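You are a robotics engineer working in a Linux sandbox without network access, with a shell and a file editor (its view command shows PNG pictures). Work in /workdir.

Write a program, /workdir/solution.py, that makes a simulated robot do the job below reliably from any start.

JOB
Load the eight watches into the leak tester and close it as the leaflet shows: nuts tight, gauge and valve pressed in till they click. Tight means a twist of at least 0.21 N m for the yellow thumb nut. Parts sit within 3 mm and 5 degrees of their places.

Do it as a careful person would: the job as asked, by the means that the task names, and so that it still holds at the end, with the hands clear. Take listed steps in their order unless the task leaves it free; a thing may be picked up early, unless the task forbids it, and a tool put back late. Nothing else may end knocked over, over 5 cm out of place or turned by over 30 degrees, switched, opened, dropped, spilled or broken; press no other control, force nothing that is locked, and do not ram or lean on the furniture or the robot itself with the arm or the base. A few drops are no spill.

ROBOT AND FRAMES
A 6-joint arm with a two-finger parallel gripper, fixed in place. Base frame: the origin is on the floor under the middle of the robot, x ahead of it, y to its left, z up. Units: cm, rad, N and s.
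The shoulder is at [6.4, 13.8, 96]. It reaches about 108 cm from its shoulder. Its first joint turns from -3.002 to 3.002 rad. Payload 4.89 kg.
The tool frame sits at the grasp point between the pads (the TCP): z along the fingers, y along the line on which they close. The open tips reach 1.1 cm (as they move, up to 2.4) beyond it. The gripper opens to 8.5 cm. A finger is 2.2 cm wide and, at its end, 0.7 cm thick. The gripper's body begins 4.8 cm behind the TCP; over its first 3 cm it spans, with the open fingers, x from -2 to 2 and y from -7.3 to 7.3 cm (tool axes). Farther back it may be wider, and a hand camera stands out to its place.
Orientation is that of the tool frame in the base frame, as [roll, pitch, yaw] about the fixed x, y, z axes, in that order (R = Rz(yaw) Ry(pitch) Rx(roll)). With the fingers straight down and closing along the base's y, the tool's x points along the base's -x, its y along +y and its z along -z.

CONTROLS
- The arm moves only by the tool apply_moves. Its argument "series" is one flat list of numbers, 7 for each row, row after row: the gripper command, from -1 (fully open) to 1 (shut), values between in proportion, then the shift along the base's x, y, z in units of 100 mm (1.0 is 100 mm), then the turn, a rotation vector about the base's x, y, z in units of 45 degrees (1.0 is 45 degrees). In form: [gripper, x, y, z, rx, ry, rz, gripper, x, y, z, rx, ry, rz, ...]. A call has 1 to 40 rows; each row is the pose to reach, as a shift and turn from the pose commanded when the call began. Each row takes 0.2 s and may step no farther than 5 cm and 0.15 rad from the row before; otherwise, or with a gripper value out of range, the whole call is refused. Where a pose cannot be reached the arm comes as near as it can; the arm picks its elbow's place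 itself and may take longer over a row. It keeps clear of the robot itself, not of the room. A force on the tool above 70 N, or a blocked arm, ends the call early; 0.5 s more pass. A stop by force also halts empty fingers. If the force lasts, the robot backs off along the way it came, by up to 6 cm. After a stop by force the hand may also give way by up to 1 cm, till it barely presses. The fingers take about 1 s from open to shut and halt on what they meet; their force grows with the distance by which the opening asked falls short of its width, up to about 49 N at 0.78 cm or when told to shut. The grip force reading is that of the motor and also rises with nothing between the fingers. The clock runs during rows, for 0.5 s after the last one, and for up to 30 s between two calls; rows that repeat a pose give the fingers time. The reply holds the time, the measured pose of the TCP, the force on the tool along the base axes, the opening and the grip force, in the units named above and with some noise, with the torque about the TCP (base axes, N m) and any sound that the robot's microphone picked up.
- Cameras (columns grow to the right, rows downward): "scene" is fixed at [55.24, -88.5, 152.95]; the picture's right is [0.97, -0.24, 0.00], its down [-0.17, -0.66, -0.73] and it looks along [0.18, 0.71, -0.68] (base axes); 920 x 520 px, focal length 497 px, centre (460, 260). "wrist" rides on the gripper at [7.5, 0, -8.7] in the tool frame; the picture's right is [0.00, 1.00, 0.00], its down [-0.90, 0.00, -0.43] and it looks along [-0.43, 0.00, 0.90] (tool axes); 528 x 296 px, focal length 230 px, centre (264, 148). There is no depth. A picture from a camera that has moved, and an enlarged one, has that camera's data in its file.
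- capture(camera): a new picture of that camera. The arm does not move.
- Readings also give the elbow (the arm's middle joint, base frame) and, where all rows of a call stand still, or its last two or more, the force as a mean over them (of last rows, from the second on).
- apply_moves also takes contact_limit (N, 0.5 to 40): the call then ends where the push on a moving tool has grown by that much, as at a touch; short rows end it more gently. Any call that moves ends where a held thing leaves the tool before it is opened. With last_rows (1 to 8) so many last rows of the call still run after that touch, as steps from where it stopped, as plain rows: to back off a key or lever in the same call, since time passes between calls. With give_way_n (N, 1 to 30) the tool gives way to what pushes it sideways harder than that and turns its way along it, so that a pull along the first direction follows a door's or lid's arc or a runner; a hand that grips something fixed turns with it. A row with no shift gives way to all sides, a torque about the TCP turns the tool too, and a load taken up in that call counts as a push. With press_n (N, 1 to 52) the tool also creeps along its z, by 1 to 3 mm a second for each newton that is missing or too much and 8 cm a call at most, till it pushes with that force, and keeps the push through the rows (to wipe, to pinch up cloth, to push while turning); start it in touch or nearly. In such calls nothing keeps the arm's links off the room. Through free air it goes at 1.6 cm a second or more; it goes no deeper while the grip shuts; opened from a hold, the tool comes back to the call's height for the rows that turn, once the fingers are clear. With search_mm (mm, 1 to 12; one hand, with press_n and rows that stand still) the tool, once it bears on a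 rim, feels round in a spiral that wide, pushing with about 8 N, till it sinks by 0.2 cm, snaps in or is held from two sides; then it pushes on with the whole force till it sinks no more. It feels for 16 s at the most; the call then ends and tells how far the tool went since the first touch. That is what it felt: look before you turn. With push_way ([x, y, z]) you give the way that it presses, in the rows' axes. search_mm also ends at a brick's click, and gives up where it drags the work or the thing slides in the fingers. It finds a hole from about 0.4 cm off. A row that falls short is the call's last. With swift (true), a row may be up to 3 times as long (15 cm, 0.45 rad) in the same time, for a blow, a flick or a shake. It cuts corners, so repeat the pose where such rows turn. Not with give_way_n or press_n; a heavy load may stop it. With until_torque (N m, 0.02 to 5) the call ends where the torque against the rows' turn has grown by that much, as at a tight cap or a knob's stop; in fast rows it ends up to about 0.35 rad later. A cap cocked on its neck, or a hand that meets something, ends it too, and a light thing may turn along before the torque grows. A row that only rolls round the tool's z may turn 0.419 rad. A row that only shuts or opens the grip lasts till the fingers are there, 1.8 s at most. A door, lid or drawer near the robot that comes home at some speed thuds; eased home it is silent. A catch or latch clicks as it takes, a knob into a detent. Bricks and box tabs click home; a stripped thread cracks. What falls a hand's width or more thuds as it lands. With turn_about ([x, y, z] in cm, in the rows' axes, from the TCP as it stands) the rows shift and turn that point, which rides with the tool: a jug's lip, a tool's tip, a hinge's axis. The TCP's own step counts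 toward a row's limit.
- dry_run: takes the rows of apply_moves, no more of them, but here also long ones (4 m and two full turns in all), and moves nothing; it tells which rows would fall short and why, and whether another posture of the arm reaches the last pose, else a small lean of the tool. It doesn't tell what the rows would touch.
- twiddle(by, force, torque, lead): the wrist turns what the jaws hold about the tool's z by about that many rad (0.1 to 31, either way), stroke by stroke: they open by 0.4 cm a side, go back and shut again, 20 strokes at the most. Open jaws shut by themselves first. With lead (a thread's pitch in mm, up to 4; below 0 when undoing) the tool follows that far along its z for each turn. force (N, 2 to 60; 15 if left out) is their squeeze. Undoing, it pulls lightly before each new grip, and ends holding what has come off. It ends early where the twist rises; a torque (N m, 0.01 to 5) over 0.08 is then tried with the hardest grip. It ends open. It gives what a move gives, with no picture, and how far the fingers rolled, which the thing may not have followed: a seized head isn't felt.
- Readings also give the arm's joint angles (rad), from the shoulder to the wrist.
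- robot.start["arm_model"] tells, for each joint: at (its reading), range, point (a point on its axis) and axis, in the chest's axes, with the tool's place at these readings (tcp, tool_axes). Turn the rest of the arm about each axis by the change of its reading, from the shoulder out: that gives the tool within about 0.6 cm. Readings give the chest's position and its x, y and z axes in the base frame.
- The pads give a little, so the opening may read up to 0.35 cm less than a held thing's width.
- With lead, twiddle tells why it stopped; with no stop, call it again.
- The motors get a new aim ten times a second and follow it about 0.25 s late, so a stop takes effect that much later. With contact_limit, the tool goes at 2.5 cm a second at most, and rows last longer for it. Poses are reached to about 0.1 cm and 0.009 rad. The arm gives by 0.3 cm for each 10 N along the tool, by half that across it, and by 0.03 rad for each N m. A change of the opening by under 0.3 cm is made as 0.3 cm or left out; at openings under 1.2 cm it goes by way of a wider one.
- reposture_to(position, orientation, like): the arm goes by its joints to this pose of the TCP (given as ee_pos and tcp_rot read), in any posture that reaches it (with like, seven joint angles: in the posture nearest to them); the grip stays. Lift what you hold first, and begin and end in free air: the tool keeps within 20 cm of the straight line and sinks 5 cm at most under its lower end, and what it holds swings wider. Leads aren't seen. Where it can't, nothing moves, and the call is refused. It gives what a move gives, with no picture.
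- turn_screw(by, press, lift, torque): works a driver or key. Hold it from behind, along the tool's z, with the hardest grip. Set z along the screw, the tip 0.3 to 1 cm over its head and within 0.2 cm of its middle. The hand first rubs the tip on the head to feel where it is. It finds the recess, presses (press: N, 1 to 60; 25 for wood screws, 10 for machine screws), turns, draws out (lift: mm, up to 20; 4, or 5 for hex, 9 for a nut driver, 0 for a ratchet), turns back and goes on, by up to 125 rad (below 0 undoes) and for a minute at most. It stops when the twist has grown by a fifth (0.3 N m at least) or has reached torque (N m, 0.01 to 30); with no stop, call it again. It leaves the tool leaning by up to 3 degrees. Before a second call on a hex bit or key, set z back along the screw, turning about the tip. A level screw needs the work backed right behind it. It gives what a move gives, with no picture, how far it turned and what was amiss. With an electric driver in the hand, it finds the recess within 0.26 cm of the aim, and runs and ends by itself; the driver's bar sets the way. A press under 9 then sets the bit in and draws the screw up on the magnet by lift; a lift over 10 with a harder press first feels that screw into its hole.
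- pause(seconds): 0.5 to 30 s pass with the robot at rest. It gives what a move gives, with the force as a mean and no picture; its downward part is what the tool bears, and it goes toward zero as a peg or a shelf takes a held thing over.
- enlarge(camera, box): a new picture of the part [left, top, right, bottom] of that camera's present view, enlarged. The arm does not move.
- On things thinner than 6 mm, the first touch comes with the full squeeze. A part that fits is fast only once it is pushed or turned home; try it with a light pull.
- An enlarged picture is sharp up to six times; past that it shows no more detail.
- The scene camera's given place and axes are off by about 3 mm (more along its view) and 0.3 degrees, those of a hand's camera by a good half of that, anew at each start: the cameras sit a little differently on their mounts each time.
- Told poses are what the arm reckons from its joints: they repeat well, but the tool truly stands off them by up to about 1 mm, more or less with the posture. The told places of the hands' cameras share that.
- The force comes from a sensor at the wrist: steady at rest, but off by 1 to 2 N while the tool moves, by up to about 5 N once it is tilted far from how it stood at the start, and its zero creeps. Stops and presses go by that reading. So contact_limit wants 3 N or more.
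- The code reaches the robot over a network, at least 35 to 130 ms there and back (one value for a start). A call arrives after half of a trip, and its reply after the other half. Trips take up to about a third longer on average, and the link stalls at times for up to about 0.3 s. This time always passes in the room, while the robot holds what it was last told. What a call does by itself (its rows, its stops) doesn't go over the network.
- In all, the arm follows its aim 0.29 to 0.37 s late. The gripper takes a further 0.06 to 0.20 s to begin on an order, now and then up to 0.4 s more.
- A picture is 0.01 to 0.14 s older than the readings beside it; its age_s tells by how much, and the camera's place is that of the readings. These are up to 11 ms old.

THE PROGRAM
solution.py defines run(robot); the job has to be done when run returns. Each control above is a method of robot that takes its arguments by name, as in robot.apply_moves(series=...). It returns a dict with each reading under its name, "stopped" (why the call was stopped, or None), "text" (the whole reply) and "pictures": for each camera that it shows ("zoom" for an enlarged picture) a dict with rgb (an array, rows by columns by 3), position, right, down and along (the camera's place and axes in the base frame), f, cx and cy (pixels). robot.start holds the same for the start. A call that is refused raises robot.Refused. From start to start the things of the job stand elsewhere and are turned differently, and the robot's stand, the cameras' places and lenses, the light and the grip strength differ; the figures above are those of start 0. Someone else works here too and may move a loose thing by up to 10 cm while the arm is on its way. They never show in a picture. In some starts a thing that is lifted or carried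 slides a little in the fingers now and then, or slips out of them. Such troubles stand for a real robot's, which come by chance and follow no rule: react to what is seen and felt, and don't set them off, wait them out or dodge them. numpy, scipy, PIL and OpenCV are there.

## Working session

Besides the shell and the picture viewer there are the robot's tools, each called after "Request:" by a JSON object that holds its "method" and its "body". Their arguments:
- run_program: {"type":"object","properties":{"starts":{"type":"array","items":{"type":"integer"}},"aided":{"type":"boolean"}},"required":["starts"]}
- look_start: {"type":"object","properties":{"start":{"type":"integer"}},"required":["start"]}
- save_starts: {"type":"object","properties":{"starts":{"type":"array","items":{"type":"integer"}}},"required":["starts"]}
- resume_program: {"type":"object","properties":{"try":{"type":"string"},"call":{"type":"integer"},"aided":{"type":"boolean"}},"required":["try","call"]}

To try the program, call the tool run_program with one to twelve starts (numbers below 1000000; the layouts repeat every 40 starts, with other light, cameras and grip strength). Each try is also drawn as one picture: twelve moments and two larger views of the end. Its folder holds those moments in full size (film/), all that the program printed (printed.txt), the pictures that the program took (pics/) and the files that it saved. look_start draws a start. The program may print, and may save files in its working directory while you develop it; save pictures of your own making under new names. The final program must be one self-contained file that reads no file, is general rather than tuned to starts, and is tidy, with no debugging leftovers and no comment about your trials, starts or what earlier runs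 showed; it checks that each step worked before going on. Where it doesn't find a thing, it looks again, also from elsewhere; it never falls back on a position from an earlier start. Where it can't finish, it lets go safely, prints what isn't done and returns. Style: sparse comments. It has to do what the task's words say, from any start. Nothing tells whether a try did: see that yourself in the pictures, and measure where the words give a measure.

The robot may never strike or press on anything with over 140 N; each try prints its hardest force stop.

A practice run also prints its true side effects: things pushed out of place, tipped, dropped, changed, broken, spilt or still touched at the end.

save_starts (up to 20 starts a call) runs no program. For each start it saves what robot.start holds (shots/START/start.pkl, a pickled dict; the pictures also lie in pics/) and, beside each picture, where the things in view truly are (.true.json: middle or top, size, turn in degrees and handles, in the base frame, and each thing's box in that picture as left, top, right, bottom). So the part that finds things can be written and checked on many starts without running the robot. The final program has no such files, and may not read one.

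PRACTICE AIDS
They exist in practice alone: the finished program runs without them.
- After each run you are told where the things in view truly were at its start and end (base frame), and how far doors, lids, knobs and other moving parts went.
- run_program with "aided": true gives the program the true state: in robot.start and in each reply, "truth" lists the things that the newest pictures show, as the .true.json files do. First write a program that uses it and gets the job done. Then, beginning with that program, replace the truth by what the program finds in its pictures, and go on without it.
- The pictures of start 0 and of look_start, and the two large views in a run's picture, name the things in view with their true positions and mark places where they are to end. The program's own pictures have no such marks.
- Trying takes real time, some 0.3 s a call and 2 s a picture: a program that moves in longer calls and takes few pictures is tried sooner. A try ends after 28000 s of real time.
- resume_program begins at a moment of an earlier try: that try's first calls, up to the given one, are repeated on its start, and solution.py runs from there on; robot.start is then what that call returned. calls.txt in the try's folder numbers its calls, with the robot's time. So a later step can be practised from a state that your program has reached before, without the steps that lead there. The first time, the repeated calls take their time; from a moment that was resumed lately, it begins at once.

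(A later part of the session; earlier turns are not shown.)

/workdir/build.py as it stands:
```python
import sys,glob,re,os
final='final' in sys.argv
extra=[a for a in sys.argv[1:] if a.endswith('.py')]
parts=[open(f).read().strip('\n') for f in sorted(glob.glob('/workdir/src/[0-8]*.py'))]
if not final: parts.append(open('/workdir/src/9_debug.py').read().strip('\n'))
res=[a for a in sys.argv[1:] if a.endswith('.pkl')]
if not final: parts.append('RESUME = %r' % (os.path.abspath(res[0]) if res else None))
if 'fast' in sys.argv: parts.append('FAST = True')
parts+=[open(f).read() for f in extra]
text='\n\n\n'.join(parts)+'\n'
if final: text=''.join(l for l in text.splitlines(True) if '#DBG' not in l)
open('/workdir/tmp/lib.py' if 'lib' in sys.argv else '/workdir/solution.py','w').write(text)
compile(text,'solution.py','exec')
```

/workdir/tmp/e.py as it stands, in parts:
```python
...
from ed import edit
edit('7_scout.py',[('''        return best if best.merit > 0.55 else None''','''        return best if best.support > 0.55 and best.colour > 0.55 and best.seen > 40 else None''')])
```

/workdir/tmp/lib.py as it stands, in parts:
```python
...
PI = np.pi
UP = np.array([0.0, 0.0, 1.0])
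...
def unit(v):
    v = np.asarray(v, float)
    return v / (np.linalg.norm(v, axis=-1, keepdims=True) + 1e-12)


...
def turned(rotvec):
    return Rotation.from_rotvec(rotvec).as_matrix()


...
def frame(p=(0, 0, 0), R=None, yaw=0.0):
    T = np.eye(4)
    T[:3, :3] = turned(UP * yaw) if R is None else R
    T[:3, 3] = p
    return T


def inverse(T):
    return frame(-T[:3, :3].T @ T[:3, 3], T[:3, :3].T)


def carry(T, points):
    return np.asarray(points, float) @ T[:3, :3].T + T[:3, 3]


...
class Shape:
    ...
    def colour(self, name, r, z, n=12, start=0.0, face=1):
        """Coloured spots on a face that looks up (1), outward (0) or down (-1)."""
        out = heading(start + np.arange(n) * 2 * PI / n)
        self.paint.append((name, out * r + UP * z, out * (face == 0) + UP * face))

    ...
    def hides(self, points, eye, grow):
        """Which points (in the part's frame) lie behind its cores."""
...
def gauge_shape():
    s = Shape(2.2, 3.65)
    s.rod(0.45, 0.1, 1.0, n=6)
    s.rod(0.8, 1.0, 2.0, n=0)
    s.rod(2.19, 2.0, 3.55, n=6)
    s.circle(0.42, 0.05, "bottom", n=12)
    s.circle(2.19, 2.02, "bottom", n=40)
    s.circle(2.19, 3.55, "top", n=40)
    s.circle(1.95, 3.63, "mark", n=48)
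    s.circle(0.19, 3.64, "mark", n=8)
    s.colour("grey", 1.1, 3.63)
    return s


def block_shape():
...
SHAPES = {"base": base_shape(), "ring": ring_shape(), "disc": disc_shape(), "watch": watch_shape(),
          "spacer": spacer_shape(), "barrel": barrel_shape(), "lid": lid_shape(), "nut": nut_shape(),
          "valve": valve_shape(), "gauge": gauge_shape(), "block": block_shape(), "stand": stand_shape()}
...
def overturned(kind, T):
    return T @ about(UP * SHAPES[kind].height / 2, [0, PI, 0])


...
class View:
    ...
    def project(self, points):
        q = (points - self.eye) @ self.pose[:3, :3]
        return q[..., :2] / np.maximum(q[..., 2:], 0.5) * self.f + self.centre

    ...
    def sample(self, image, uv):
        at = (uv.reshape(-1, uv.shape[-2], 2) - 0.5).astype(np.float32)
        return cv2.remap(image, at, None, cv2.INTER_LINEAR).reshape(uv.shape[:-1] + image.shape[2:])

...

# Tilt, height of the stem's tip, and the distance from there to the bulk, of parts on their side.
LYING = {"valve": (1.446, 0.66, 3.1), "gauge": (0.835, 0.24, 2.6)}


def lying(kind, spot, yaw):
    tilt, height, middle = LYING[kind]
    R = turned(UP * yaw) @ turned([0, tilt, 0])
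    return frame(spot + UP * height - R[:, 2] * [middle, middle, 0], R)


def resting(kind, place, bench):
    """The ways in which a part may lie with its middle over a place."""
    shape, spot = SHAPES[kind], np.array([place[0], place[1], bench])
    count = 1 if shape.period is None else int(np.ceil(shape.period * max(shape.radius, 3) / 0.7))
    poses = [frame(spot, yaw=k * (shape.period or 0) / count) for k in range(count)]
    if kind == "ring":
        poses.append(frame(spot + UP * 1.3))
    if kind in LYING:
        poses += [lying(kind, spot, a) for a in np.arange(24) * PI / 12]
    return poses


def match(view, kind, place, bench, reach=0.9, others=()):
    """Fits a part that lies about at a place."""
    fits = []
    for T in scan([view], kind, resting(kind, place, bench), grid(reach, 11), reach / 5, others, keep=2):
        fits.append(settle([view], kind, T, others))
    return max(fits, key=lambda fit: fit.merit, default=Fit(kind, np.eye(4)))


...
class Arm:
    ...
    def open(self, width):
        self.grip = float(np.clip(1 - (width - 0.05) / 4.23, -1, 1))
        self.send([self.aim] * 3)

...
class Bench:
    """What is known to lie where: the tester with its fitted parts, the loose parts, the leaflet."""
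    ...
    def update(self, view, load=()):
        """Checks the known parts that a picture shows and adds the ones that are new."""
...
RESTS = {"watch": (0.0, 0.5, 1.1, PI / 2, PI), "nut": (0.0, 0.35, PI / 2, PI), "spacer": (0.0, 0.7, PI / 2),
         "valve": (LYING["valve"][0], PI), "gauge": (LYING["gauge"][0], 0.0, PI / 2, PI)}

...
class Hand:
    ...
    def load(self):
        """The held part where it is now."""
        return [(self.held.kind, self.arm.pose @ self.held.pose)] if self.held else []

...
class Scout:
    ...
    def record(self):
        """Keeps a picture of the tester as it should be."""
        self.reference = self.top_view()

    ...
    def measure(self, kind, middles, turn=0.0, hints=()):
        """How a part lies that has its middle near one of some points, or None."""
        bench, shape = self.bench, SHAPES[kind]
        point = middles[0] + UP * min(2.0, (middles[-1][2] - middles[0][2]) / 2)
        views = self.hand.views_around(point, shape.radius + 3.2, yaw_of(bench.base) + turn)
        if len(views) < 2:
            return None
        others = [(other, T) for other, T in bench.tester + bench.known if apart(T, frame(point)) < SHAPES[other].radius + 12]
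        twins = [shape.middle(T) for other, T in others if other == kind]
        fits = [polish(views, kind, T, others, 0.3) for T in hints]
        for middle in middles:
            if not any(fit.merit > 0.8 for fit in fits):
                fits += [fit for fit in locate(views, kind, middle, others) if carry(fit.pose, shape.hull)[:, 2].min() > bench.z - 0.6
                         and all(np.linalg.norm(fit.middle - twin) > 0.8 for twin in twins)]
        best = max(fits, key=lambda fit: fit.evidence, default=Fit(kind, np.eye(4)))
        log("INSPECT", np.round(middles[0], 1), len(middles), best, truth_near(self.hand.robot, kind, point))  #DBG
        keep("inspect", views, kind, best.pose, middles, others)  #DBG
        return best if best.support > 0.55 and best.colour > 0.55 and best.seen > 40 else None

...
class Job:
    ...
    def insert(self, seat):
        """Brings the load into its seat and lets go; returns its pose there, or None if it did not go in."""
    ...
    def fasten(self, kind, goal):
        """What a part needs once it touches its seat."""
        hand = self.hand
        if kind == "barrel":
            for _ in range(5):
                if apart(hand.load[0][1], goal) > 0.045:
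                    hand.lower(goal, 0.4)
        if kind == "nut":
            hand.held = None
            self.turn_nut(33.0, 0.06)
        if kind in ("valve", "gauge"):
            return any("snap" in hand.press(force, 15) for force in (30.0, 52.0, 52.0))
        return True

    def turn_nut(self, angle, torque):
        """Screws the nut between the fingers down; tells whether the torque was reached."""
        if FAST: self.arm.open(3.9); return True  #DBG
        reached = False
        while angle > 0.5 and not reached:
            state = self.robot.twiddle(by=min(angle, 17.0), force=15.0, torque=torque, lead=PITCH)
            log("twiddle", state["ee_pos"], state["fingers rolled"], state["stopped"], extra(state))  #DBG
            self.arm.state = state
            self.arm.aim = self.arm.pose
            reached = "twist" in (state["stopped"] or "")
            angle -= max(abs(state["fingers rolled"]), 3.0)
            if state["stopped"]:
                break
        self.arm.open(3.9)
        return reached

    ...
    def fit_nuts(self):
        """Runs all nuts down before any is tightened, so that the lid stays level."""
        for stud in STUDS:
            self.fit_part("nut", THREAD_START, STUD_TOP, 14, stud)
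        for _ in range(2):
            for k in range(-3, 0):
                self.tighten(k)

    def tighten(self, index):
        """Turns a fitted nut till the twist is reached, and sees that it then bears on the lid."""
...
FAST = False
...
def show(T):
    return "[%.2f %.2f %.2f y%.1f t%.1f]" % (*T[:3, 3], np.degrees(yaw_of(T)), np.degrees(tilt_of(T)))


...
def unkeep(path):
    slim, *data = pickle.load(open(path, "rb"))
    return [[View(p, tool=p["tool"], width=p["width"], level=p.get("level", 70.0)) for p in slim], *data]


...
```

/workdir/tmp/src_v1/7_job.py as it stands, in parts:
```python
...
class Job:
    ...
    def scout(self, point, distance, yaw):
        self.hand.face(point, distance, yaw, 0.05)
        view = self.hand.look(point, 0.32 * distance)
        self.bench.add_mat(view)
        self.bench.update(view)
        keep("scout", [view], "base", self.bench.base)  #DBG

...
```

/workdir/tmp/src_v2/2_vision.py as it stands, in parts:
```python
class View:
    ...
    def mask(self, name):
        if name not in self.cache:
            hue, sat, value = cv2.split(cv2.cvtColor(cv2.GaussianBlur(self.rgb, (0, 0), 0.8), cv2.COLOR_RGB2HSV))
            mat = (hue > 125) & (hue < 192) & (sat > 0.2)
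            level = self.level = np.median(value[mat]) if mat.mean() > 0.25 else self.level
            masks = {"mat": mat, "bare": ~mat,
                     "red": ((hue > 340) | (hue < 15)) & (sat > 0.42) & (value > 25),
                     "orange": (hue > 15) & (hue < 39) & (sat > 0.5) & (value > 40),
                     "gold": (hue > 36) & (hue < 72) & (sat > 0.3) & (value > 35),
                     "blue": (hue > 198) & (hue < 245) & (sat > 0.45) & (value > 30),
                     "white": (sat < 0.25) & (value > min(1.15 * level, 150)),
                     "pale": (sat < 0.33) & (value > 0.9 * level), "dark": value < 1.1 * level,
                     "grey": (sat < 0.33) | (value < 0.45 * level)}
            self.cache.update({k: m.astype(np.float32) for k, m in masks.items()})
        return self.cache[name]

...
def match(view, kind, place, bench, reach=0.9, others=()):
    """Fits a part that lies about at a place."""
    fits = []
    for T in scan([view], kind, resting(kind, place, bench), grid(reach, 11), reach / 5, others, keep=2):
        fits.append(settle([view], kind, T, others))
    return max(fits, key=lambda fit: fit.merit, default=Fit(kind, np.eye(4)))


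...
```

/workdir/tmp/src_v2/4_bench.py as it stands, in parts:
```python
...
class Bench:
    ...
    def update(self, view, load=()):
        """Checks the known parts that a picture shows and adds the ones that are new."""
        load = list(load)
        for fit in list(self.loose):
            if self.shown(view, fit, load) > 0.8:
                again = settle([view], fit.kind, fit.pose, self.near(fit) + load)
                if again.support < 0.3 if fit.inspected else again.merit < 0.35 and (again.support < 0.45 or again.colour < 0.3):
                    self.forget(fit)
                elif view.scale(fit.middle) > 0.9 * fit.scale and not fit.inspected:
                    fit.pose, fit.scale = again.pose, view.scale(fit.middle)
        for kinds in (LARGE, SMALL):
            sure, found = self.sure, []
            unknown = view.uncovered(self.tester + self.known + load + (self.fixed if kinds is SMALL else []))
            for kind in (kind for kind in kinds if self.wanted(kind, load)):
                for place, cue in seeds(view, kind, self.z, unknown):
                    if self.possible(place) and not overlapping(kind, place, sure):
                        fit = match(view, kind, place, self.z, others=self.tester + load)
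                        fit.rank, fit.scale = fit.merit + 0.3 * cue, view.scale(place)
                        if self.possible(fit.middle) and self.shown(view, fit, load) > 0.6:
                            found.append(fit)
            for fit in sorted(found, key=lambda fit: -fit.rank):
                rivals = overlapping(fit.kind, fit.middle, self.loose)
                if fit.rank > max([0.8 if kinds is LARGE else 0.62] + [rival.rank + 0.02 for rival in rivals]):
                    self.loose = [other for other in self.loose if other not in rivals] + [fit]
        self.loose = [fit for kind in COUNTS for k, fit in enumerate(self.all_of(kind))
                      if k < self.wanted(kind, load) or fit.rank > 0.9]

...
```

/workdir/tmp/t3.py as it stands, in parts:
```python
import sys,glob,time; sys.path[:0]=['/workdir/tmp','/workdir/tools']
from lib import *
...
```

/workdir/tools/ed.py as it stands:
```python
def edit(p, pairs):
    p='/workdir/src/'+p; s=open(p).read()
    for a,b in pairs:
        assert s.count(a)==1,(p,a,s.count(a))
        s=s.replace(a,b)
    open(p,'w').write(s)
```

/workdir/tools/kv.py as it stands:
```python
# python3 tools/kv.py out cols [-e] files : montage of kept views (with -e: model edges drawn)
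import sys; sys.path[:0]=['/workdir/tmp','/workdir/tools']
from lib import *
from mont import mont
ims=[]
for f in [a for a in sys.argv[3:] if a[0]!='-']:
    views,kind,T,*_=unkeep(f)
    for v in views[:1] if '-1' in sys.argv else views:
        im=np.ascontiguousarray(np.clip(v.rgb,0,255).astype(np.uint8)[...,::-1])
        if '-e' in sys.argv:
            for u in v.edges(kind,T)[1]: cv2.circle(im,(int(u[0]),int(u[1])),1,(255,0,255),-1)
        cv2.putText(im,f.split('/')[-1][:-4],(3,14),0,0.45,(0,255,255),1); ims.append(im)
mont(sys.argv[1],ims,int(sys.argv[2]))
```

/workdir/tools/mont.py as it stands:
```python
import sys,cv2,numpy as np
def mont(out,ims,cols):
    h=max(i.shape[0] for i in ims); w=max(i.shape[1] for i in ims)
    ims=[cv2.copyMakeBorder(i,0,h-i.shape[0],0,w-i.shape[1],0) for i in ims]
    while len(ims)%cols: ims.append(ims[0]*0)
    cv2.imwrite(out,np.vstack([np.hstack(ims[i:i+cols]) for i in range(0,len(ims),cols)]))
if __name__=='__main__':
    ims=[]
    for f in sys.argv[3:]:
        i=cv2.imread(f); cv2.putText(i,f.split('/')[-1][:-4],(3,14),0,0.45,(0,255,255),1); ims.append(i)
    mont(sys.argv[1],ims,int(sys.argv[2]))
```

```bash
cd /workdir && python3 - <<'E'
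import json,glob
t=json.load(open('shots/17/pics/000_scene.true.json'))
t=t if isinstance(t,list) else t['things']
print([x['name'] for x in t])
E
ls runs/020_start57/film | head -3; python3 tools/kv.py tmp/a.png 3 -1 runs/020_start57/k00[2-7]*; grep -n "^map" -A 22 runs/020_start57/log.txt | cut -c1-120
```

```text
['red sealing ring', 'clear pressure barrel', 'blue pressure lid', 'carousel disc', 'orange spacer', 'sealed grey watch', 'sealed grey watch', 'sealed grey watch', 'sealed grey watch', 'carousel disc', 'orange spacer', 'sealed grey watch', 'sealed grey watch', 'sealed grey watch', 'sealed grey watch', 'yellow thumb nut']
00_0s.png
01_39s.png
02_94s.png
21:map [76.06 -13.55 74.01 y-0.1 t0.0] 90.801834 
22-   barrel[89.94 8.27 74.01 y-0.0 t0.0] s0.80 c1.00 n272 r1.10 
23-   block[57.49 -19.59 74.02 y-0.1 t0.0] s1.00 c1.00 n84 r1.29 
24-   disc[63.39 8.75 74.02 y3.1 t0.1] s0.99 c1.00 n200 r1.29 
25-   disc[62.83 29.39 74.02 y6.7 t0.1] s0.97 c1.00 n200 r1.27 
26-   gauge[98.76 -33.47 74.24 y0.3 t47.3] s0.53 c1.00 n40 r0.71 
27-   lid[86.62 -41.05 74.02 y94.9 t0.2] s0.97 c1.00 n143 r1.22 
28-   nut[70.35 -68.04 74.01 y29.3 t0.0] s0.98 c1.00 n103 r1.28 
29-   nut[55.69 -64.62 74.01 y26.8 t0.0] s0.86 c1.00 n99 r1.16 
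30-   nut[56.40 -53.71 74.01 y31.4 t0.0] s0.79 c1.00 n95 r1.09 
31-   ring[80.81 28.83 75.38 y-0.1 t0.6] s0.86 c1.00 n183 r1.15 
32-   spacer[62.84 -11.31 74.01 y-0.0 t0.0] s0.93 c1.00 n87 r1.23 
33-   spacer[57.50 -9.84 74.01 y0.0 t0.0] s0.89 c1.00 n85 r1.19 
34-   valve[59.98 -31.02 74.56 y-8.1 t80.1] s0.43 c1.00 n114 r0.66 
35-   watch[54.88 -39.76 74.00 y95.0 t0.0] s0.72 c1.00 n67 r1.02 
36-   watch[71.62 -29.92 74.01 y146.9 t0.0] s0.66 c1.00 n100 r0.96 
37-   watch[62.28 -57.06 74.01 y157.4 t0.0] s0.66 c1.00 n100 r0.96 
38-   watch[60.84 -36.92 74.01 y101.5 t0.0] s0.65 c1.00 n100 r0.95 
39-   watch[54.21 -28.85 74.01 y13.9 t0.0] s0.72 c0.76 n100 r0.94 
40-   watch[70.84 -53.54 74.01 y62.7 t0.0] s0.64 c1.00 n100 r0.94 
41-   watch[63.43 -43.11 74.01 y85.2 t0.0] s0.60 c1.00 n100 r0.90 
42-   watch[82.78 -65.58 74.01 y20.0 t0.0] s0.53 c1.00 n100 r0.83
43-  move 18 {} [ 76.39 -17.53 105.99] [76.4, -17.55, 105.96] [-0.4, -1.0, 0.2] 8.51 None 
```

View /workdir/tmp/a.png

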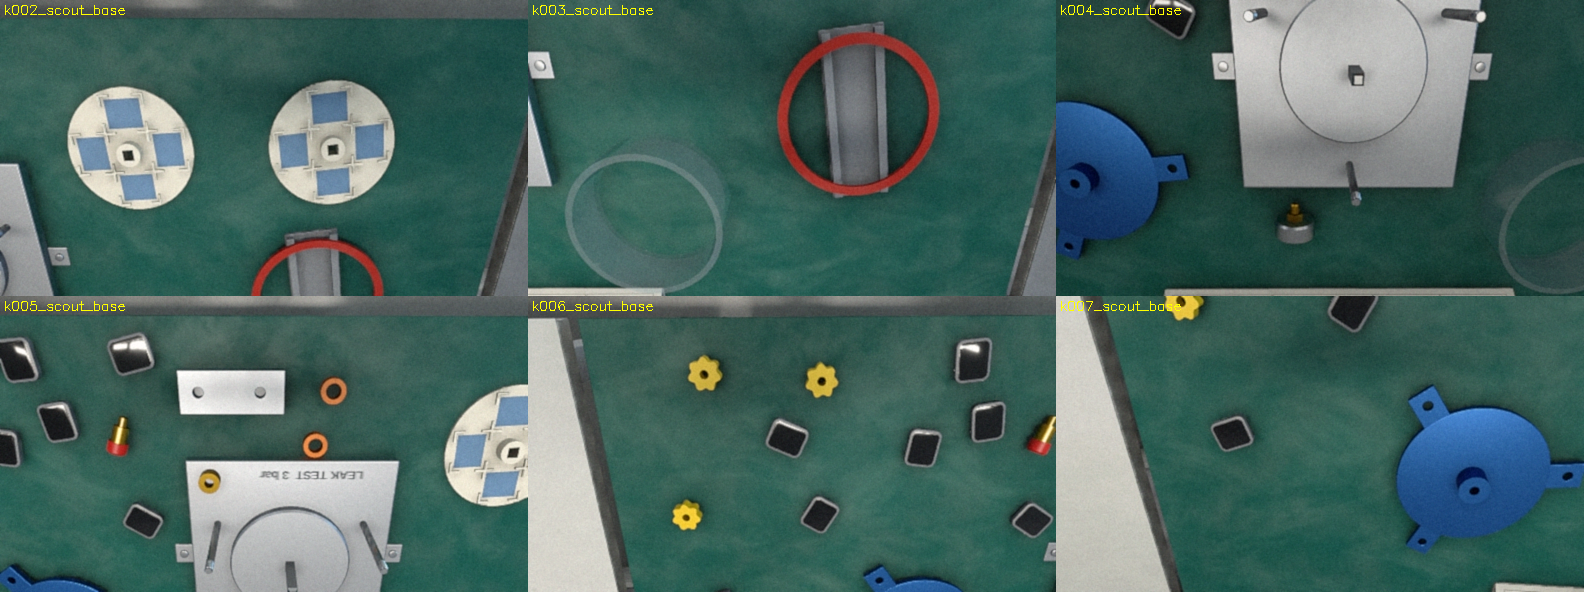

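```bash
cd /workdir && cp -r src tmp/src_v3 && sed -n '659,720p' runs/020_start57/log.txt | grep -v "^  move" | cut -c1-220; sed -n '589,680p' runs/020_start59/log.txt | grep -v "^  move" | cut -c1-220; grep -n "twiddle\|tightened" runs/020_start57/log.txt | cut -c1-330
```

```text
INSPECT [ 92.1 -20.2  76. ] 1 gauge[89.31 -19.16 76.25 y179.3 t91.0] s0.66 c1.00 n293 TRUTH []

plan gauge[89.31 -19.16 76.25 y179.3 t91.0] s0.66 c1.00 n293 RELAY tool [92.19 -19.24 77.54 y178.3 t174.3] cost 0.46 0.8 goal [82.65 -31.96 74.29 y-1.7 t47.8]
close gauge[89.27 -19.15 76.31 y178.6 t91.4] s0.63 c1.00 n86 was [89.31 -19.16 76.25 y179.3 t91.0]
closed 4.32 42.7
gripped gauge[89.28 -19.21 76.44 y179.3 t92.1] s0.77 c1.00 n66 free [-0.01 0.00 -0.00 y0.0 t0.0] in tool [-0.00 -0.00 -0.05 y-0.6 t0.8]
in hand gauge[82.73 -31.94 87.59 y-2.3 t48.0] s0.78 c1.00 n67 same 0.76 of 0.77 change [0.07 0.01 0.05 y-0.4 t0.6] 
lowered [-0.08 -0.03 -0.00 y0.0 t0.2] [-1.0, -1.0, 0.2]
SEARCH gauge 1
changes []

plan gauge[82.78 -32.05 74.33 y-1.8 t47.6] s0.64 c1.00 n140 final tool [85.01 -32.12 77.58 y178.2 t168.5] cost 1.28 0.8 goal [76.06 -13.55 85.11 y-15.1 t0.0]
close gauge[82.79 -32.01 74.28 y-1.7 t47.5] s0.78 c1.00 n138 was [82.78 -32.05 74.33 y-1.8 t47.6]
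close gauge[82.78 -32.02 74.30 y-1.8 t47.6] s0.90 c1.00 n138 was [82.79 -32.01 74.28 y-1.7 t47.5]
closed 4.32 42.8
gripped gauge[82.80 -32.03 74.30 y-1.6 t47.5] s0.86 c1.00 n118 free [-0.00 -0.00 0.00 y-0.0 t0.0] in tool [-0.00 -0.01 0.05 y-0.1 t0.1]
in hand gauge[76.08 -13.54 87.30 y-15.2 t0.4] s0.86 c1.00 n118 same 0.86 of 0.86 change [0.05 0.00 -0.01 y0.0 t0.2] 
lowered [0.02 0.05 0.16 y0.0 t0.3] [-1.5, -0.5, 0.1]
placed gauge[76.04 -13.49 85.13 y-15.1 t0.1] s0.91 c1.00 n124 [-0.03 0.06 0.02 y-0.0 t0.1]
INSPECT [ 40.7 -29.2  75.8] 1 gauge[40.94 -29.65 77.60 y119.4 t179.9] s0.79 c1.00 n274 TRUTH []

plan gauge[40.94 -29.65 77.60 y119.4 t179.9] s0.79 c1.00 n274 RELAY tool [41.11 -29.11 76.64 y72.5 t145.6] cost 1.64 0.8 goal [48.65 -25.23 76.19 y132.5 t90.0]
close gauge[40.99 -29.65 77.63 y119.4 t179.7] s0.84 c1.00 n87 was [40.94 -29.65 77.60 y119.4 t179.9]
closed 4.37 38.2
gripped gauge[41.05 -29.56 77.71 y119.6 t178.2] s0.78 c1.00 n77 free [0.00 0.00 -0.00 y0.0 t0.0] in tool [0.01 0.01 -0.07 y0.1 t1.5]
in hand gauge[48.66 -25.24 89.52 y132.2 t89.9] s0.79 c1.00 n77 same 0.77 of 0.78 change [0.02 0.02 -0.01 y-0.0 t0.2] 
lowered [0.08 0.07 -0.01 y0.0 t0.1] [0.7, -0.5, 0.7]
SEARCH gauge 1
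changes []
INSPECT [ 50.2 -23.4  76.1] 1 gauge[48.45 -24.75 76.25 y-49.5 t91.2] s0.77 c1.00 n293 TRUTH []

plan gauge[48.45 -24.75 76.25 y-49.5 t91.2] s0.77 c1.00 n293 final tool [51.13 -22.33 77.18 y-137.9 t134.2] cost 1.79 0.8 goal [54.80 -45.56 85.10 y-90.0 t0.0]
close gauge[48.45 -24.79 76.32 y-49.7 t91.3] s0.89 c1.00 n62 was [48.45 -24.75 76.25 y-49.5 t91.2]
closed 4.37 37.4
gripped gauge[48.47 -24.70 76.37 y-47.9 t90.1] s0.83 c1.00 n52 free [-0.01 -0.01 0.01 y-0.0 t0.1] in tool [0.07 0.04 -0.10 y0.0 t1.4]
in hand gauge[54.77 -45.53 87.29 y-89.9 t0.8] s0.83 c1.00 n52 same 0.79 of 0.83 change [-0.02 -0.02 -0.03 y0.0 t0.9] 
lowered [-0.02 0.02 0.98 y0.1 t0.1] [0.0, 0.1, -0.2]
STUCK gauge 0.9811282991455101
in hand gauge[54.82 -45.61 87.32 y-89.9 t0.7] s0.77 c1.00 n53 same 0.71 of 0.83 change [0.08 0.01 -0.03 y0.0 t0.7] SLID
in hand gauge[54.73 -45.57 87.30 y-89.8 t0.0] s0.79 c1.00 n53 same 0.75 of 0.83 change [-0.03 -0.01 0.01 y-0.0 t0.2] 
lowered [0.00 0.02 0.21 y-0.4 t0.3] [0.0, 0.5, 2.5]
placed gauge[54.74 -45.52 85.11 y-90.0 t0.0] s0.85 c1.00 n124 [-0.05 -0.05 0.01 y-0.0 t0.0]
419:twiddle [85.21, -13.48, 87.6] 2.967 the twist at the wrist rose to the torque asked for fingers rolled: 2.967 | strokes: 4
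440:twiddle [71.47, -5.51, 87.35] 17.0 None fingers rolled: 17.0 | strokes: 7
441:twiddle [71.45, -5.59, 87.04] 16.005 None fingers rolled: 16.005 | strokes: 6
481:twiddle [71.47, -21.43, 87.47] 15.359 None fingers rolled: 15.359 | strokes: 6
482:twiddle [71.37, -21.49, 87.19] 15.533 None fingers rolled: 15.533 | strokes: 6
483:twiddle [71.48, -21.45, 87.23] 2.112 None fingers rolled: 2.112 | strokes: 2
491:twiddle [85.26, -13.5, 87.27] 17.0 None fingers rolled: 17.0 | strokes: 7
492:twiddle [85.26, -13.5, 86.98] 16.93 None fingers rolled: 16.93 | strokes: 6
495:tightened False nut[85.20 -13.51 83.91 y96.8 t0.2] s0.93 c1.00 n102 [0.02 0.09 -0.00 y45.5 t0.2]
500:twiddle [85.24, -13.49, 86.86] 1.937 the twist at the wrist rose to the torque asked for fingers rolled: 1.937 | strokes: 3
503:tightened True nut[85.22 -13.56 83.84 y45.9 t0.4] s0.84 c1.00 n105 [-0.01 0.04 -0.07 y-5.3 t0.4]
507:twiddle [71.44, -5.54, 86.79] 3.613 the twist at the wrist rose to the torque asked for fingers rolled: 3.613 | strokes: 4
510:tightened True nut[71.46 -5.58 83.92 y51.3 t0.2] s1.00 c1.00 n102 [-0.01 0.01 0.01 y-0.0 t0.2]
514:twiddle [71.41, -21.42, 86.85] 4.922 the twist at the wrist rose to the torque asked for fingers rolled: 4.922 | strokes: 4
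517:tightened True nut[71.43 -21.50 83.93 y78.6 t0.2] s0.89 c1.00 n100 [0.00 0.01 0.02 y27.3 t0.2]
521:twiddle [85.28, -13.53, 86.8] 0.332 the twist at the wrist rose to the torque asked for fingers rolled: 0.332 | strokes: 2
524:tightened True nut[85.22 -13.54 83.92 y97.2 t0.2] s0.94 c1.00 n102 [0.01 0.04 0.01 y45.9 t0.2]
528:twiddle [71.47, -5.55, 86.83] 0.0 the twist at the wrist rose to the torque asked for fingers rolled: 0.0 | strokes: 2
531:tightened True nut[71.47 -5.59 83.89 y56.3 t0.2] s0.90 c1.00 n103 [-0.01 0.00 -0.02 y5.0 t0.2]
535:twiddle [71.44, -21.51, 86.84] 0.0 the twist at the wrist rose to the torque asked for fingers rolled: 0.0 | strokes: 2
538:tightened True nut[71.46 -21.51 83.93 y26.3 t0.5] s0.86 c1.00 n102 [0.01 -0.02 0.02 y-25.0 t0.5]
```

```bash
cd /workdir && cat > tmp/e1.py <<'E'
import sys; sys.path.insert(0,'/workdir/tools')
from ed import edit
edit('1_shapes.py',[('''    s.colour("grey", 1.1, 3.63)
''','''    s.colour("grey", 1.1, 3.63)
    s.colour("gold", 0.47, 0.55, n=8, face=0)
    s.colour("gold", 0.62, 1.0, n=6, face=-1)
''')])
edit('2_vision.py',[('''# Tilt, height of the stem's tip, and the distance from there to the bulk, of parts on their side.
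LYING = {"valve": (1.446, 0.66, 3.1), "gauge": (0.835, 0.24, 2.6)}


def lying(kind, spot, yaw):
    tilt, height, middle = LYING[kind]
    R = turned(UP * yaw) @ turned([0, tilt, 0])
    return frame(spot + UP * height - R[:, 2] * [middle, middle, 0], R)
''','''# Tilt, height of the stem's tip, and the distance from there to the bulk, of parts on their side.
LYING = {"valve": [(1.446, 0.66, 3.1)], "gauge": [(0.835, 0.24, 2.6), (1.59, 2.25, 2.8)]}


def lying(spot, yaw, tilt, height, middle):
    R = turned(UP * yaw) @ turned([0, tilt, 0])
    return frame(spot + UP * height - R[:, 2] * [middle, middle, 0], R)
'''),('''    if kind in LYING:
        poses += [lying(kind, spot, a) for a in np.arange(24) * PI / 12]
    return poses
''','''    if kind in LYING:
        poses += [lying(spot, a, *way) for a in np.arange(24) * PI / 12 for way in LYING[kind]]
        poses.append(overturned(kind, poses[0]))
    return poses
'''),('''reach / 5, others, keep=2):
        fits.append''','''reach / 5, others, keep=4 if kind in LYING else 2):
        fits.append''')])
edit('5_plan.py',[('(LYING["valve"][0], PI), "gauge": (LYING["gauge"][0], 0.0','(LYING["valve"][0][0], PI), "gauge": (LYING["gauge"][0][0], 0.0')])
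edit('7_scout.py',[('''        return best if best.support > 0.55 and best.colour''','''        return best if best.support > (0.55 if kind == "watch" else 0.45) and best.colour''')])
edit('8_job.py',[('''            self.turn_nut(33.0, 0.06)
''','''            self.turn_nut(33.0, 0.07, 3)
'''),('''    def turn_nut(self, angle, torque):
        """Screws the nut between the fingers down; tells whether the torque was reached."""
        if FAST: self.arm.open(3.9); return True  #DBG
        reached = False
        while angle > 0.5 and not reached:
''','''    def turn_nut(self, angle, torque, stops=1):
        """Screws the nut between the fingers down; tells whether that ended at the torque."""
        if FAST: self.arm.open(3.9); return True  #DBG
        reached = False
        while angle > 0.5 and stops:
'''),('''            angle -= max(abs(state["fingers rolled"]), 3.0)
            if state["stopped"]:
                break
''','''            angle -= max(abs(state["fingers rolled"]), 2.0)
            stops -= bool(state["stopped"])
'''),('''            for k in range(-3, 0):
                self.tighten(k)
''','''            for k in sorted(range(-3, 0), key=lambda k: -self.bench.fitted[k][1][2, 3]):
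                self.tighten(k)
        self.scout.record()
''')])
E
python3 tmp/e1.py && python3 build.py lib && cat > tmp/t7.py <<'E'
# offline survey re-run from kept scout views
import sys,glob,time; sys.path[:0]=['/workdir/tmp','/workdir/tools']
import lib
from lib import *
lib.log=lambda *a:None
import pickle
for d in sys.argv[1:]:
    c=sorted(glob.glob(d+'/c*.pkl'))[0]; st=pickle.load(open(c,'rb'))
    b=Bench(st['bench']['base']); vars(b).update(st['bench']); b.loose=[]; b.fixed=[]; b.fitted=[]
    t=time.time()
    for f in sorted(glob.glob(d+'/k00[2-7]_scout*')):
        v=unkeep(f)[0][0]; b.update(v)
    print(d,'%.0fs'%(time.time()-t),len(b.loose),len(b.sure))
    for f in b.loose:
        if f.kind in LYING: print('    now',f,'r%.2f'%f.rank)
    for f in st['loose']:
        if f['kind'] in LYING: print('    was',f['kind'],show(f['pose']),'r%.2f'%f['rank'])
E
python3 tmp/t7.py runs/020_start* runs/019_start*; python3 tmp/t3.py runs/020_start5[79]/*inspect_gauge*
```

```text
runs/020_start41 5s 21 21
    now valve[85.74 -31.33 74.71 y102.8 t82.2] s0.72 c1.00 n120 r1.02
    now gauge[79.98 -36.34 74.06 y0.1 t0.0] s0.68 c1.00 n124 r0.98
    was valve [85.74 -31.33 74.71 y102.9 t82.3] r1.02
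    was gauge [79.98 -36.34 74.06 y0.1 t0.0] r0.96
runs/020_start48 5s 20 19
    now valve[58.32 -51.98 74.59 y117.3 t82.9] s0.62 c1.00 n91 r0.87
    was valve [58.31 -51.98 74.59 y117.4 t83.0] r0.86
runs/020_start57 5s 21 18
    now valve[60.48 -29.95 74.69 y-28.7 t83.3] s0.54 c1.00 n68 r0.78
    now gauge[89.33 -19.15 76.25 y-174.9 t91.3] s0.44 c0.75 n88 r0.68
    was valve [59.98 -31.02 74.56 y-8.1 t80.1] r0.66
    was gauge [98.76 -33.47 74.24 y0.3 t47.3] r0.71
runs/020_start59 5s 20 20
    now valve[27.18 -44.05 74.61 y-157.6 t82.9] s0.68 c1.00 n114 r0.91
    now gauge[47.30 -33.52 74.00 y-0.0 t0.0] s0.66 c1.00 n121 r0.96
    was valve [27.18 -44.05 74.60 y-157.6 t82.8] r0.91
    was gauge [47.30 -33.52 74.00 y0.0 t0.0] r0.98
runs/019_start0 5s 21 20
    now valve[70.59 6.00 74.64 y-56.7 t82.6] s0.63 c0.98 n126 r0.89
    now gauge[69.61 -1.74 74.03 y-0.0 t0.0] s0.67 c1.00 n119 r0.97
    was valve [70.58 6.00 74.64 y-56.6 t82.5] r0.92
    was gauge [69.61 -1.74 74.03 y-0.0 t0.0] r0.97
runs/019_start11 5s 21 18
    now valve[52.88 -60.40 74.59 y100.2 t81.9] s0.59 c1.00 n92 r0.83
    now gauge[57.11 -49.57 73.98 y0.0 t0.0] s0.46 c1.00 n122 r0.76
    was valve [52.88 -60.41 74.58 y100.1 t81.9] r0.84
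    was gauge [57.11 -49.57 73.98 y0.0 t0.0] r0.77
runs/019_start3 4s 21 20
    now valve[53.95 -48.33 74.66 y64.5 t82.7] s0.78 c1.00 n92 r1.08
    now gauge[68.21 -1.47 73.99 y0.0 t0.1] s0.69 c1.00 n124 r0.99
    was valve [53.93 -48.32 74.67 y64.1 t82.8] r1.10
    was gauge [68.21 -1.47 73.99 y-0.0 t0.1] r0.99
runs/019_start5 6s 21 19
    now valve[71.45 -24.71 74.58 y-101.2 t82.1] s0.53 c1.00 n91 r0.77
    now gauge[61.99 -37.68 74.09 y-114.6 t45.2] s0.48 c1.00 n122 r0.75
    was valve [71.45 -24.70 74.59 y-101.4 t82.2] r0.80
    was gauge [61.86 -37.56 74.08 y-111.2 t45.8] r0.79
runs/019_start6 5s 21 19
    now valve[65.26 -59.12 74.66 y-2.5 t82.7] s0.57 c1.00 n115 r0.81
    now gauge[59.69 -33.78 73.99 y-0.0 t0.0] s0.49 c1.00 n121 r0.79
    was valve [65.26 -59.12 74.66 y-2.4 t82.7] r0.81
    was gauge [59.68 -33.78 73.99 y0.0 t0.0] r0.80
runs/019_start8 5s 20 17
    now valve[58.11 -52.05 74.61 y113.3 t82.1] s0.42 c1.00 n91 r0.67
    was valve [58.08 -52.06 74.61 y112.6 t82.0] r0.65
runs/020_start57/k122_inspect_gauge.pkl was gauge[89.32 -19.18 76.24 y179.3 t91.4] s0.54 c0.62 n295 
      gauge[89.32 -19.19 76.24 y179.3 t91.4] s0.53 c0.62 n295 2.4
runs/020_start57/k131_inspect_gauge.pkl was gauge[87.61 28.06 77.97 y2.9 t162.5] s0.21 c0.00 n267 
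      gauge[86.96 30.27 75.44 y5.8 t92.1] s0.20 c0.57 n290 1.4
runs/020_start57/k139_inspect_gauge.pkl was gauge[74.34 27.26 77.30 y-159.6 t175.9] s0.18 c0.00 n273 
      gauge[73.95 29.22 74.86 y4.5 t56.4] s0.18 c0.67 n326 1.5
runs/020_start57/k146_inspect_gauge.pkl was gauge[89.35 -19.15 76.22 y178.8 t91.4] s0.52 c0.47 n220 
      gauge[89.35 -19.15 76.22 y178.8 t91.4] s0.53 c0.47 n220 2.4
runs/020_start57/k155_inspect_gauge.pkl was gauge[86.98 28.98 77.29 y120.4 t178.4] s0.22 c0.00 n269 
      gauge[86.78 30.81 74.85 y6.0 t62.4] s0.23 c0.67 n406 1.5
runs/020_start57/k163_inspect_gauge.pkl was gauge[89.31 -19.16 76.25 y179.3 t91.0] s0.67 c0.62 n293 
      gauge[89.31 -19.16 76.25 y179.2 t91.1] s0.66 c0.62 n293 2.6
runs/020_start59/k117_inspect_gauge.pkl was gauge[40.94 -29.65 77.60 y119.4 t179.9] s0.79 c0.70 n274 
      gauge[40.94 -29.65 77.60 y119.4 t179.9] s0.79 c0.70 n274 1.9
runs/020_start59/k124_inspect_gauge.pkl was gauge[48.45 -24.75 76.25 y-49.5 t91.2] s0.77 c0.80 n293 
      gauge[48.45 -24.75 76.25 y-49.5 t91.1] s0.77 c0.80 n293 1.8
```

```bash
cd /workdir && cat > tmp/t8.py <<'E'
import sys,glob,time; sys.path[:0]=['/workdir/tmp','/workdir/tools']
from lib import *
for f in ['runs/020_start57/k122_inspect_gauge.pkl','runs/020_start57/k146_inspect_gauge.pkl','runs/020_start59/k117_inspect_gauge.pkl','runs/020_start59/k124_inspect_gauge.pkl']:
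    views,kind,T,mids,others=unkeep(f); shape=SHAPES[kind]
    for v in views:
        hsv=cv2.cvtColor(cv2.GaussianBlur(v.rgb,(0,0),0.8),cv2.COLOR_RGB2HSV); eye=carry(inverse(T),v.eye); out=[]
        for name,P,face in shape.paint:
            P=carry(T,P[((unit(eye-P)*face).sum(1)>0.3)&~shape.hides(P,eye,-0.04)])
            if len(P) and name=='gold': out+=['%d/%.1f/%d'%tuple(x) for x in v.sample(hsv,v.project(P))]
        print(out)
E
python3 tmp/t8.py; grep -n "gauge" runs/020_start48/log.txt | cut -c1-170 | head -12;  python3 tools/kv.py tmp/a.png 3 -1 runs/020_start48/k00[2-7]*
```

```text
['44/0.8/86', '41/0.9/110', '43/0.9/72', '81/0.8/21', '72/0.9/20', '32/1.0/53', '72/0.9/22', '72/0.9/21']
['66/0.7/53', '56/0.6/148', '44/0.8/149']
['62/0.5/111', '51/0.3/245', '45/0.9/72']
['46/0.8/140', '44/0.9/95', '109/0.7/32']
['98/0.5/42', '62/0.5/144', '45/0.6/190', '87/0.3/67']
['46/0.8/80', '43/0.8/103', '45/0.8/75', '86/1.0/17', '71/0.9/21', '32/1.0/54', '68/1.0/18', '74/0.9/20']
['29/1.0/79', '34/1.0/105', '40/0.9/132', '41/0.9/122', '44/0.7/109', '42/0.8/123', '40/0.9/130']
['30/1.0/71', '31/1.0/89', '42/0.8/146', '41/0.9/144', '40/0.9/122', '42/0.9/126']
['31/1.0/58', '31/1.0/64', '42/0.8/179', '40/0.9/130', '42/0.9/146', '41/0.8/176', '39/0.7/147']
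['74/0.9/37', '42/0.9/148', '41/0.9/115']
['44/0.7/100', '48/0.5/232', '45/0.9/73', '61/0.7/22', '61/0.9/29', '68/0.8/27', '29/1.0/53', '82/0.8/21']
['44/0.8/99', '42/0.8/140', '63/0.5/66']
19:forget gauge[60.03 -35.84 74.10 y103.7 t45.1] s0.42 c1.00 n122
298:forget gauge[59.39 -33.14 73.99 y-0.3 t0.1] s0.72 c1.00 n123
593:===== gauge call 519 time 1460.0 cpu 48
595:plan gauge[59.70 -33.58 74.22 y126.0 t46.9] s0.84 c1.00 n133 final tool [58.03 -31.26 77.13 y125.8 t134.2] cost 0.93 0.8 goal [80.95 -13.49 85.09 y165.0 t0.0]
598:close gauge[59.94 -33.31 74.16 y133.4 t45.3] s0.90 c1.00 n59 was [59.70 -33.58 74.22 y126.0 t46.9]
600:close gauge[59.77 -33.60 74.24 y127.4 t46.8] s0.79 c1.00 n115 was [59.94 -33.31 74.16 y133.4 t45.3]
605:gripped gauge[59.80 -33.51 74.24 y126.8 t46.9] s0.68 c1.00 n110 free [0.00 0.00 -0.00 y-0.0 t0.1] in tool [0.07 0.06 -0.02 y0.4 t0.3]
607:in hand gauge[80.94 -13.51 87.33 y164.9 t0.3] s0.88 c1.00 n112 same 0.87 of 0.68 change [-0.01 0.00 0.01 y0.0 t0.3] 
617:placed gauge[80.87 -13.47 85.24 y165.0 t0.3] s0.93 c1.00 n120 [0.08 -0.00 0.16 y-0.0 t0.3]
```

View /workdir/tmp/a.png

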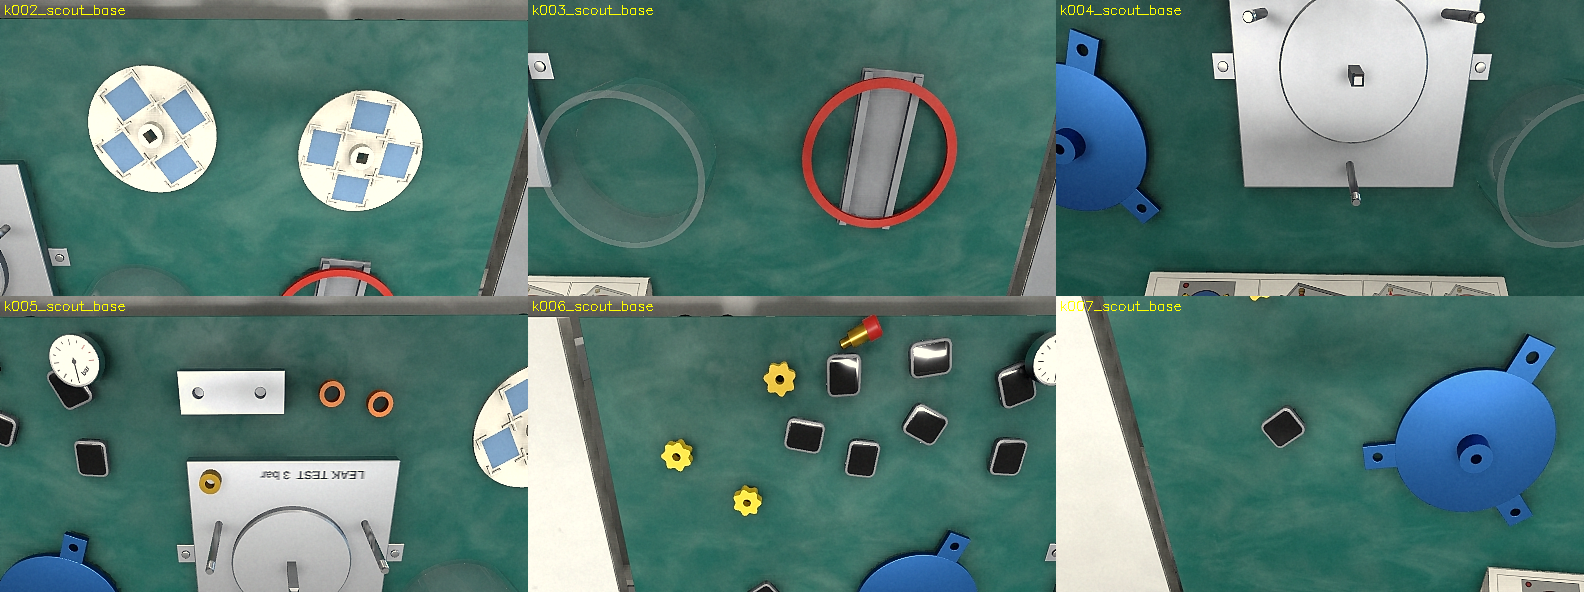

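```bash
cd /workdir && cat > tmp/e2.py <<'E'
import sys; sys.path.insert(0,'/workdir/tools')
from ed import edit
edit('1_shapes.py',[('s.colour("gold", 0.47, 0.55, n=8, face=0)','s.colour("brass", 0.47, 0.55, n=8, face=0)'),('s.colour("gold", 0.62, 1.0, n=6, face=-1)','s.colour("brass", 0.62, 1.0, n=6, face=-1)')])
edit('2_vision.py',[('''                     "blue": (hue''','''                     "brass": (hue > 22) & (hue < 110) & (sat > 0.25),
                     "blue": (hue''')])
edit('4_bench.py',[('fit = match(view, kind, place, self.z, others=self.tester + load)','fit = match(view, kind, place, self.z, 1.5 if kind == "gauge" else 0.9, self.tester + load)')])
E
python3 tmp/e2.py && python3 build.py lib && python3 tmp/t7.py runs/020_start* runs/019_start* runs/018_start* runs/017_start* | grep -v valve; python3 tmp/t3.py runs/020_start5[79]/*inspect_gauge* | grep -v was
```

```text
runs/020_start41 5s 21 21
    now gauge[79.99 -36.34 74.06 y0.0 t0.0] s0.68 c1.00 n124 r0.98
    was gauge [79.98 -36.34 74.06 y0.1 t0.0] r0.96
runs/020_start48 5s 21 19
    now gauge[59.33 -33.14 73.98 y-0.0 t0.0] s0.43 c1.00 n122 r0.72
runs/020_start57 5s 21 18
    now gauge[89.36 -19.14 76.22 y-168.0 t90.4] s0.44 c0.95 n88 r0.71
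    was gauge [98.76 -33.47 74.24 y0.3 t47.3] r0.71
runs/020_start59 5s 20 20
    now gauge[47.30 -33.52 74.00 y0.0 t0.0] s0.66 c1.00 n121 r0.96
    was gauge [47.30 -33.52 74.00 y0.0 t0.0] r0.98
runs/019_start0 5s 21 20
    now gauge[69.61 -1.74 74.03 y-0.0 t0.0] s0.67 c1.00 n119 r0.97
    was gauge [69.61 -1.74 74.03 y-0.0 t0.0] r0.97
runs/019_start11 5s 21 18
    now gauge[57.11 -49.57 73.98 y0.3 t0.0] s0.61 c1.00 n83 r0.84
    was gauge [57.11 -49.57 73.98 y0.0 t0.0] r0.77
runs/019_start3 5s 21 20
    now gauge[68.21 -1.47 73.99 y-0.0 t0.1] s0.69 c1.00 n124 r0.99
    was gauge [68.21 -1.47 73.99 y-0.0 t0.1] r0.99
runs/019_start5 6s 21 19
    now gauge[60.85 -40.22 73.93 y0.0 t0.1] s0.50 c1.00 n123 r0.78
    was gauge [61.86 -37.56 74.08 y-111.2 t45.8] r0.79
runs/019_start6 5s 21 19
    now gauge[59.69 -33.78 73.99 y-0.0 t0.0] s0.50 c1.00 n121 r0.80
    was gauge [59.68 -33.78 73.99 y0.0 t0.0] r0.80
runs/019_start8 5s 21 17
    now gauge[59.37 -33.05 73.97 y-0.0 t0.0] s0.57 c1.00 n122 r0.86
runs/018_start0 5s 21 21
    now gauge[69.63 -1.76 74.03 y0.0 t0.0] s0.67 c1.00 n119 r0.97
    was gauge [69.63 -1.76 74.03 y0.0 t0.0] r0.96
runs/018_start11 5s 21 19
    now gauge[57.11 -49.60 73.98 y0.4 t0.1] s0.59 c1.00 n85 r0.81
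    was gauge [96.89 -42.10 74.19 y2.2 t45.9] r0.76
runs/018_start3 5s 21 20
    now gauge[68.21 -1.47 73.99 y0.0 t0.1] s0.68 c1.00 n124 r0.98
    was gauge [68.20 -1.47 73.99 y0.0 t0.1] r0.95
runs/018_start8 6s 21 17
    now gauge[59.33 -33.07 73.97 y-0.0 t0.0] s0.48 c1.00 n122 r0.77
    was gauge [59.37 -33.06 73.97 y0.0 t0.0] r0.84
runs/017_start0 5s 21 21
    now gauge[69.60 -1.74 74.04 y0.0 t0.0] s0.71 c1.00 n119 r1.01
    was gauge [69.60 -1.74 74.04 y-0.0 t0.0] r1.00
runs/017_start8 5s 21 16
    now gauge[59.36 -33.06 73.97 y0.0 t0.1] s0.57 c1.00 n122 r0.87
    was gauge [59.36 -33.06 73.97 y-0.0 t0.1] r0.84
      gauge[89.32 -19.19 76.24 y179.3 t91.4] s0.53 c1.00 n295 2.5
      gauge[86.96 30.27 75.44 y5.8 t92.1] s0.20 c0.57 n290 1.5
      gauge[73.95 29.22 74.86 y4.5 t56.4] s0.18 c0.67 n326 1.6
      gauge[89.35 -19.15 76.22 y178.8 t91.4] s0.53 c0.94 n220 2.6
      gauge[86.78 30.81 74.85 y6.0 t62.4] s0.23 c0.67 n406 1.5
      gauge[89.31 -19.16 76.25 y179.2 t91.1] s0.66 c0.94 n293 2.5
      gauge[40.94 -29.65 77.60 y119.4 t179.9] s0.79 c1.00 n274 1.9
      gauge[48.45 -24.75 76.25 y-49.5 t91.1] s0.77 c1.00 n293 1.7
```

```bash
cd /workdir && cat tmp/drop.py tmp/cfg.py; cat tools/lg.sh; grep -h "SLIPPED" runs/01[5-9]*/log.txt runs/020*/log.txt | awk '{print $2}' | sort | uniq -c
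```

```text
import random
RNG = random.Random()
_go = Hand.go
DROPS = Counter()


def test_go(self, *goals, **options):
    """Practice only: lets go on purpose on the way to the tester, to exercise the recovery."""
    if self.held and len(goals) > 6 and self.bench.on_tester(goals[-1][:3, 3], 3.0):
        kind = self.held.kind
        key = kind, len(self.bench.fitted)
        if not DROPS:
            RNG.seed(SEED + int(abs(self.bench.base[:2, 3]).sum()))
            DROPS[None] = 1
        DROPS[key] += 1
        if DROPS[key] == 1 and RNG.random() < CHANCE.get(kind, 0):
            over = [k for k, T in enumerate(goals) if self.bench.on_tester((T @ self.held.pose)[:3, 3], 0.0)]
            k = RNG.choice(over) if over and RNG.random() < OVER else RNG.randrange(1, len(goals))
            _go(self, *goals[:k + 1], **options)
            if kind in SMALL and RNG.random() < TUMBLE:
                T = self.arm.aim
                S = about(T[:3, 3], T[:3, 1] * RNG.choice((-1, 1)) * RNG.uniform(0.3, 0.7)) @ T
                self.arm.move(self.arm.within(self.raised(S) if not self.bench.on_tester(T[:3, 3], 10) else self.raised(shifted(S, UP * 2))))
            self.arm.grip = max(-1.0, 1 - (self.held.width + 1.6) / 4.23)
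            self.arm.move(*goals[k + 1:k + 3] if self.arm.aim is goals[k] else [self.arm.aim], rest=4, pace=2.5)
            log("TESTDROP", kind)
            raise Slipped
    return _go(self, *goals, **options)


Hand.go = test_go
_choose = Job.choose


def test_choose(self, kind, goals):
    for p in [p for p in self.bench.loose if p.inspected and tilt_of(p.pose) > 0.5 and p.kind == kind == "watch" and not self.bench.on_tester(p.middle, 1.0)]:
        plan = self.planner.direct(p, goals) or self.planner.indirect(p, goals)
        log("TESTRIGHT", p, plan is not None)
        if plan:
            return plan
    return _choose(self, kind, goals)


Job.choose = test_choose
SEED, OVER, TUMBLE = 1, 0.6, 0.7
CHANCE = {}
_steps = Job.steps


def test_steps(self):
    if self.bench and min(np.linalg.norm(self.bench.base[:2, 3] - p) for p in ((81.1, -13.5), (76, -23.4))) < 0.5:
        CHANCE.update(watch=0.8)
        return _steps(self)[:3]
    CHANCE.update(ring=0.7, disc=0.5, spacer=0.8, barrel=0.0, lid=0.0, nut=0.7, valve=0.9, gauge=0.9)
    return _steps(self)


Job.steps = test_steps
#!/bin/bash
# tools/lg.sh run [pattern]: the notable lines of a log
grep -v "^  move" $1/log.txt | grep -E "${2:-^plan|^SL|TESTDROP|TESTRIGHT|STUCK|FELT|SETB|SEARCH|not as|INSPECT|changes|DOUBT|BARRED|UNSEATED|^placed|=====|tightened}" | sed -E 's/ c1.00//; s/ tool \[[^]]*t([0-9.]+)\]/ hand\1/; s/ goal \[[^]]*t([0-9.]+)\]/ to\1/' | cut -c1-170
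      1 disc
      4 nut
      5 ring
      5 spacer
     43 watch
```

```bash
cd /workdir && cat > tmp/cfg2.py <<'E'
SEED, OVER, TUMBLE = 2, 0.6, 0.7
CHANCE = dict(disc=0.5, barrel=0.9, lid=0.9, valve=0.9, gauge=0.9, nut=0.35, spacer=0.35, watch=0.08)
E
python3 build.py fast tmp/drop.py tmp/cfg2.py
```

```text
(no output)
```

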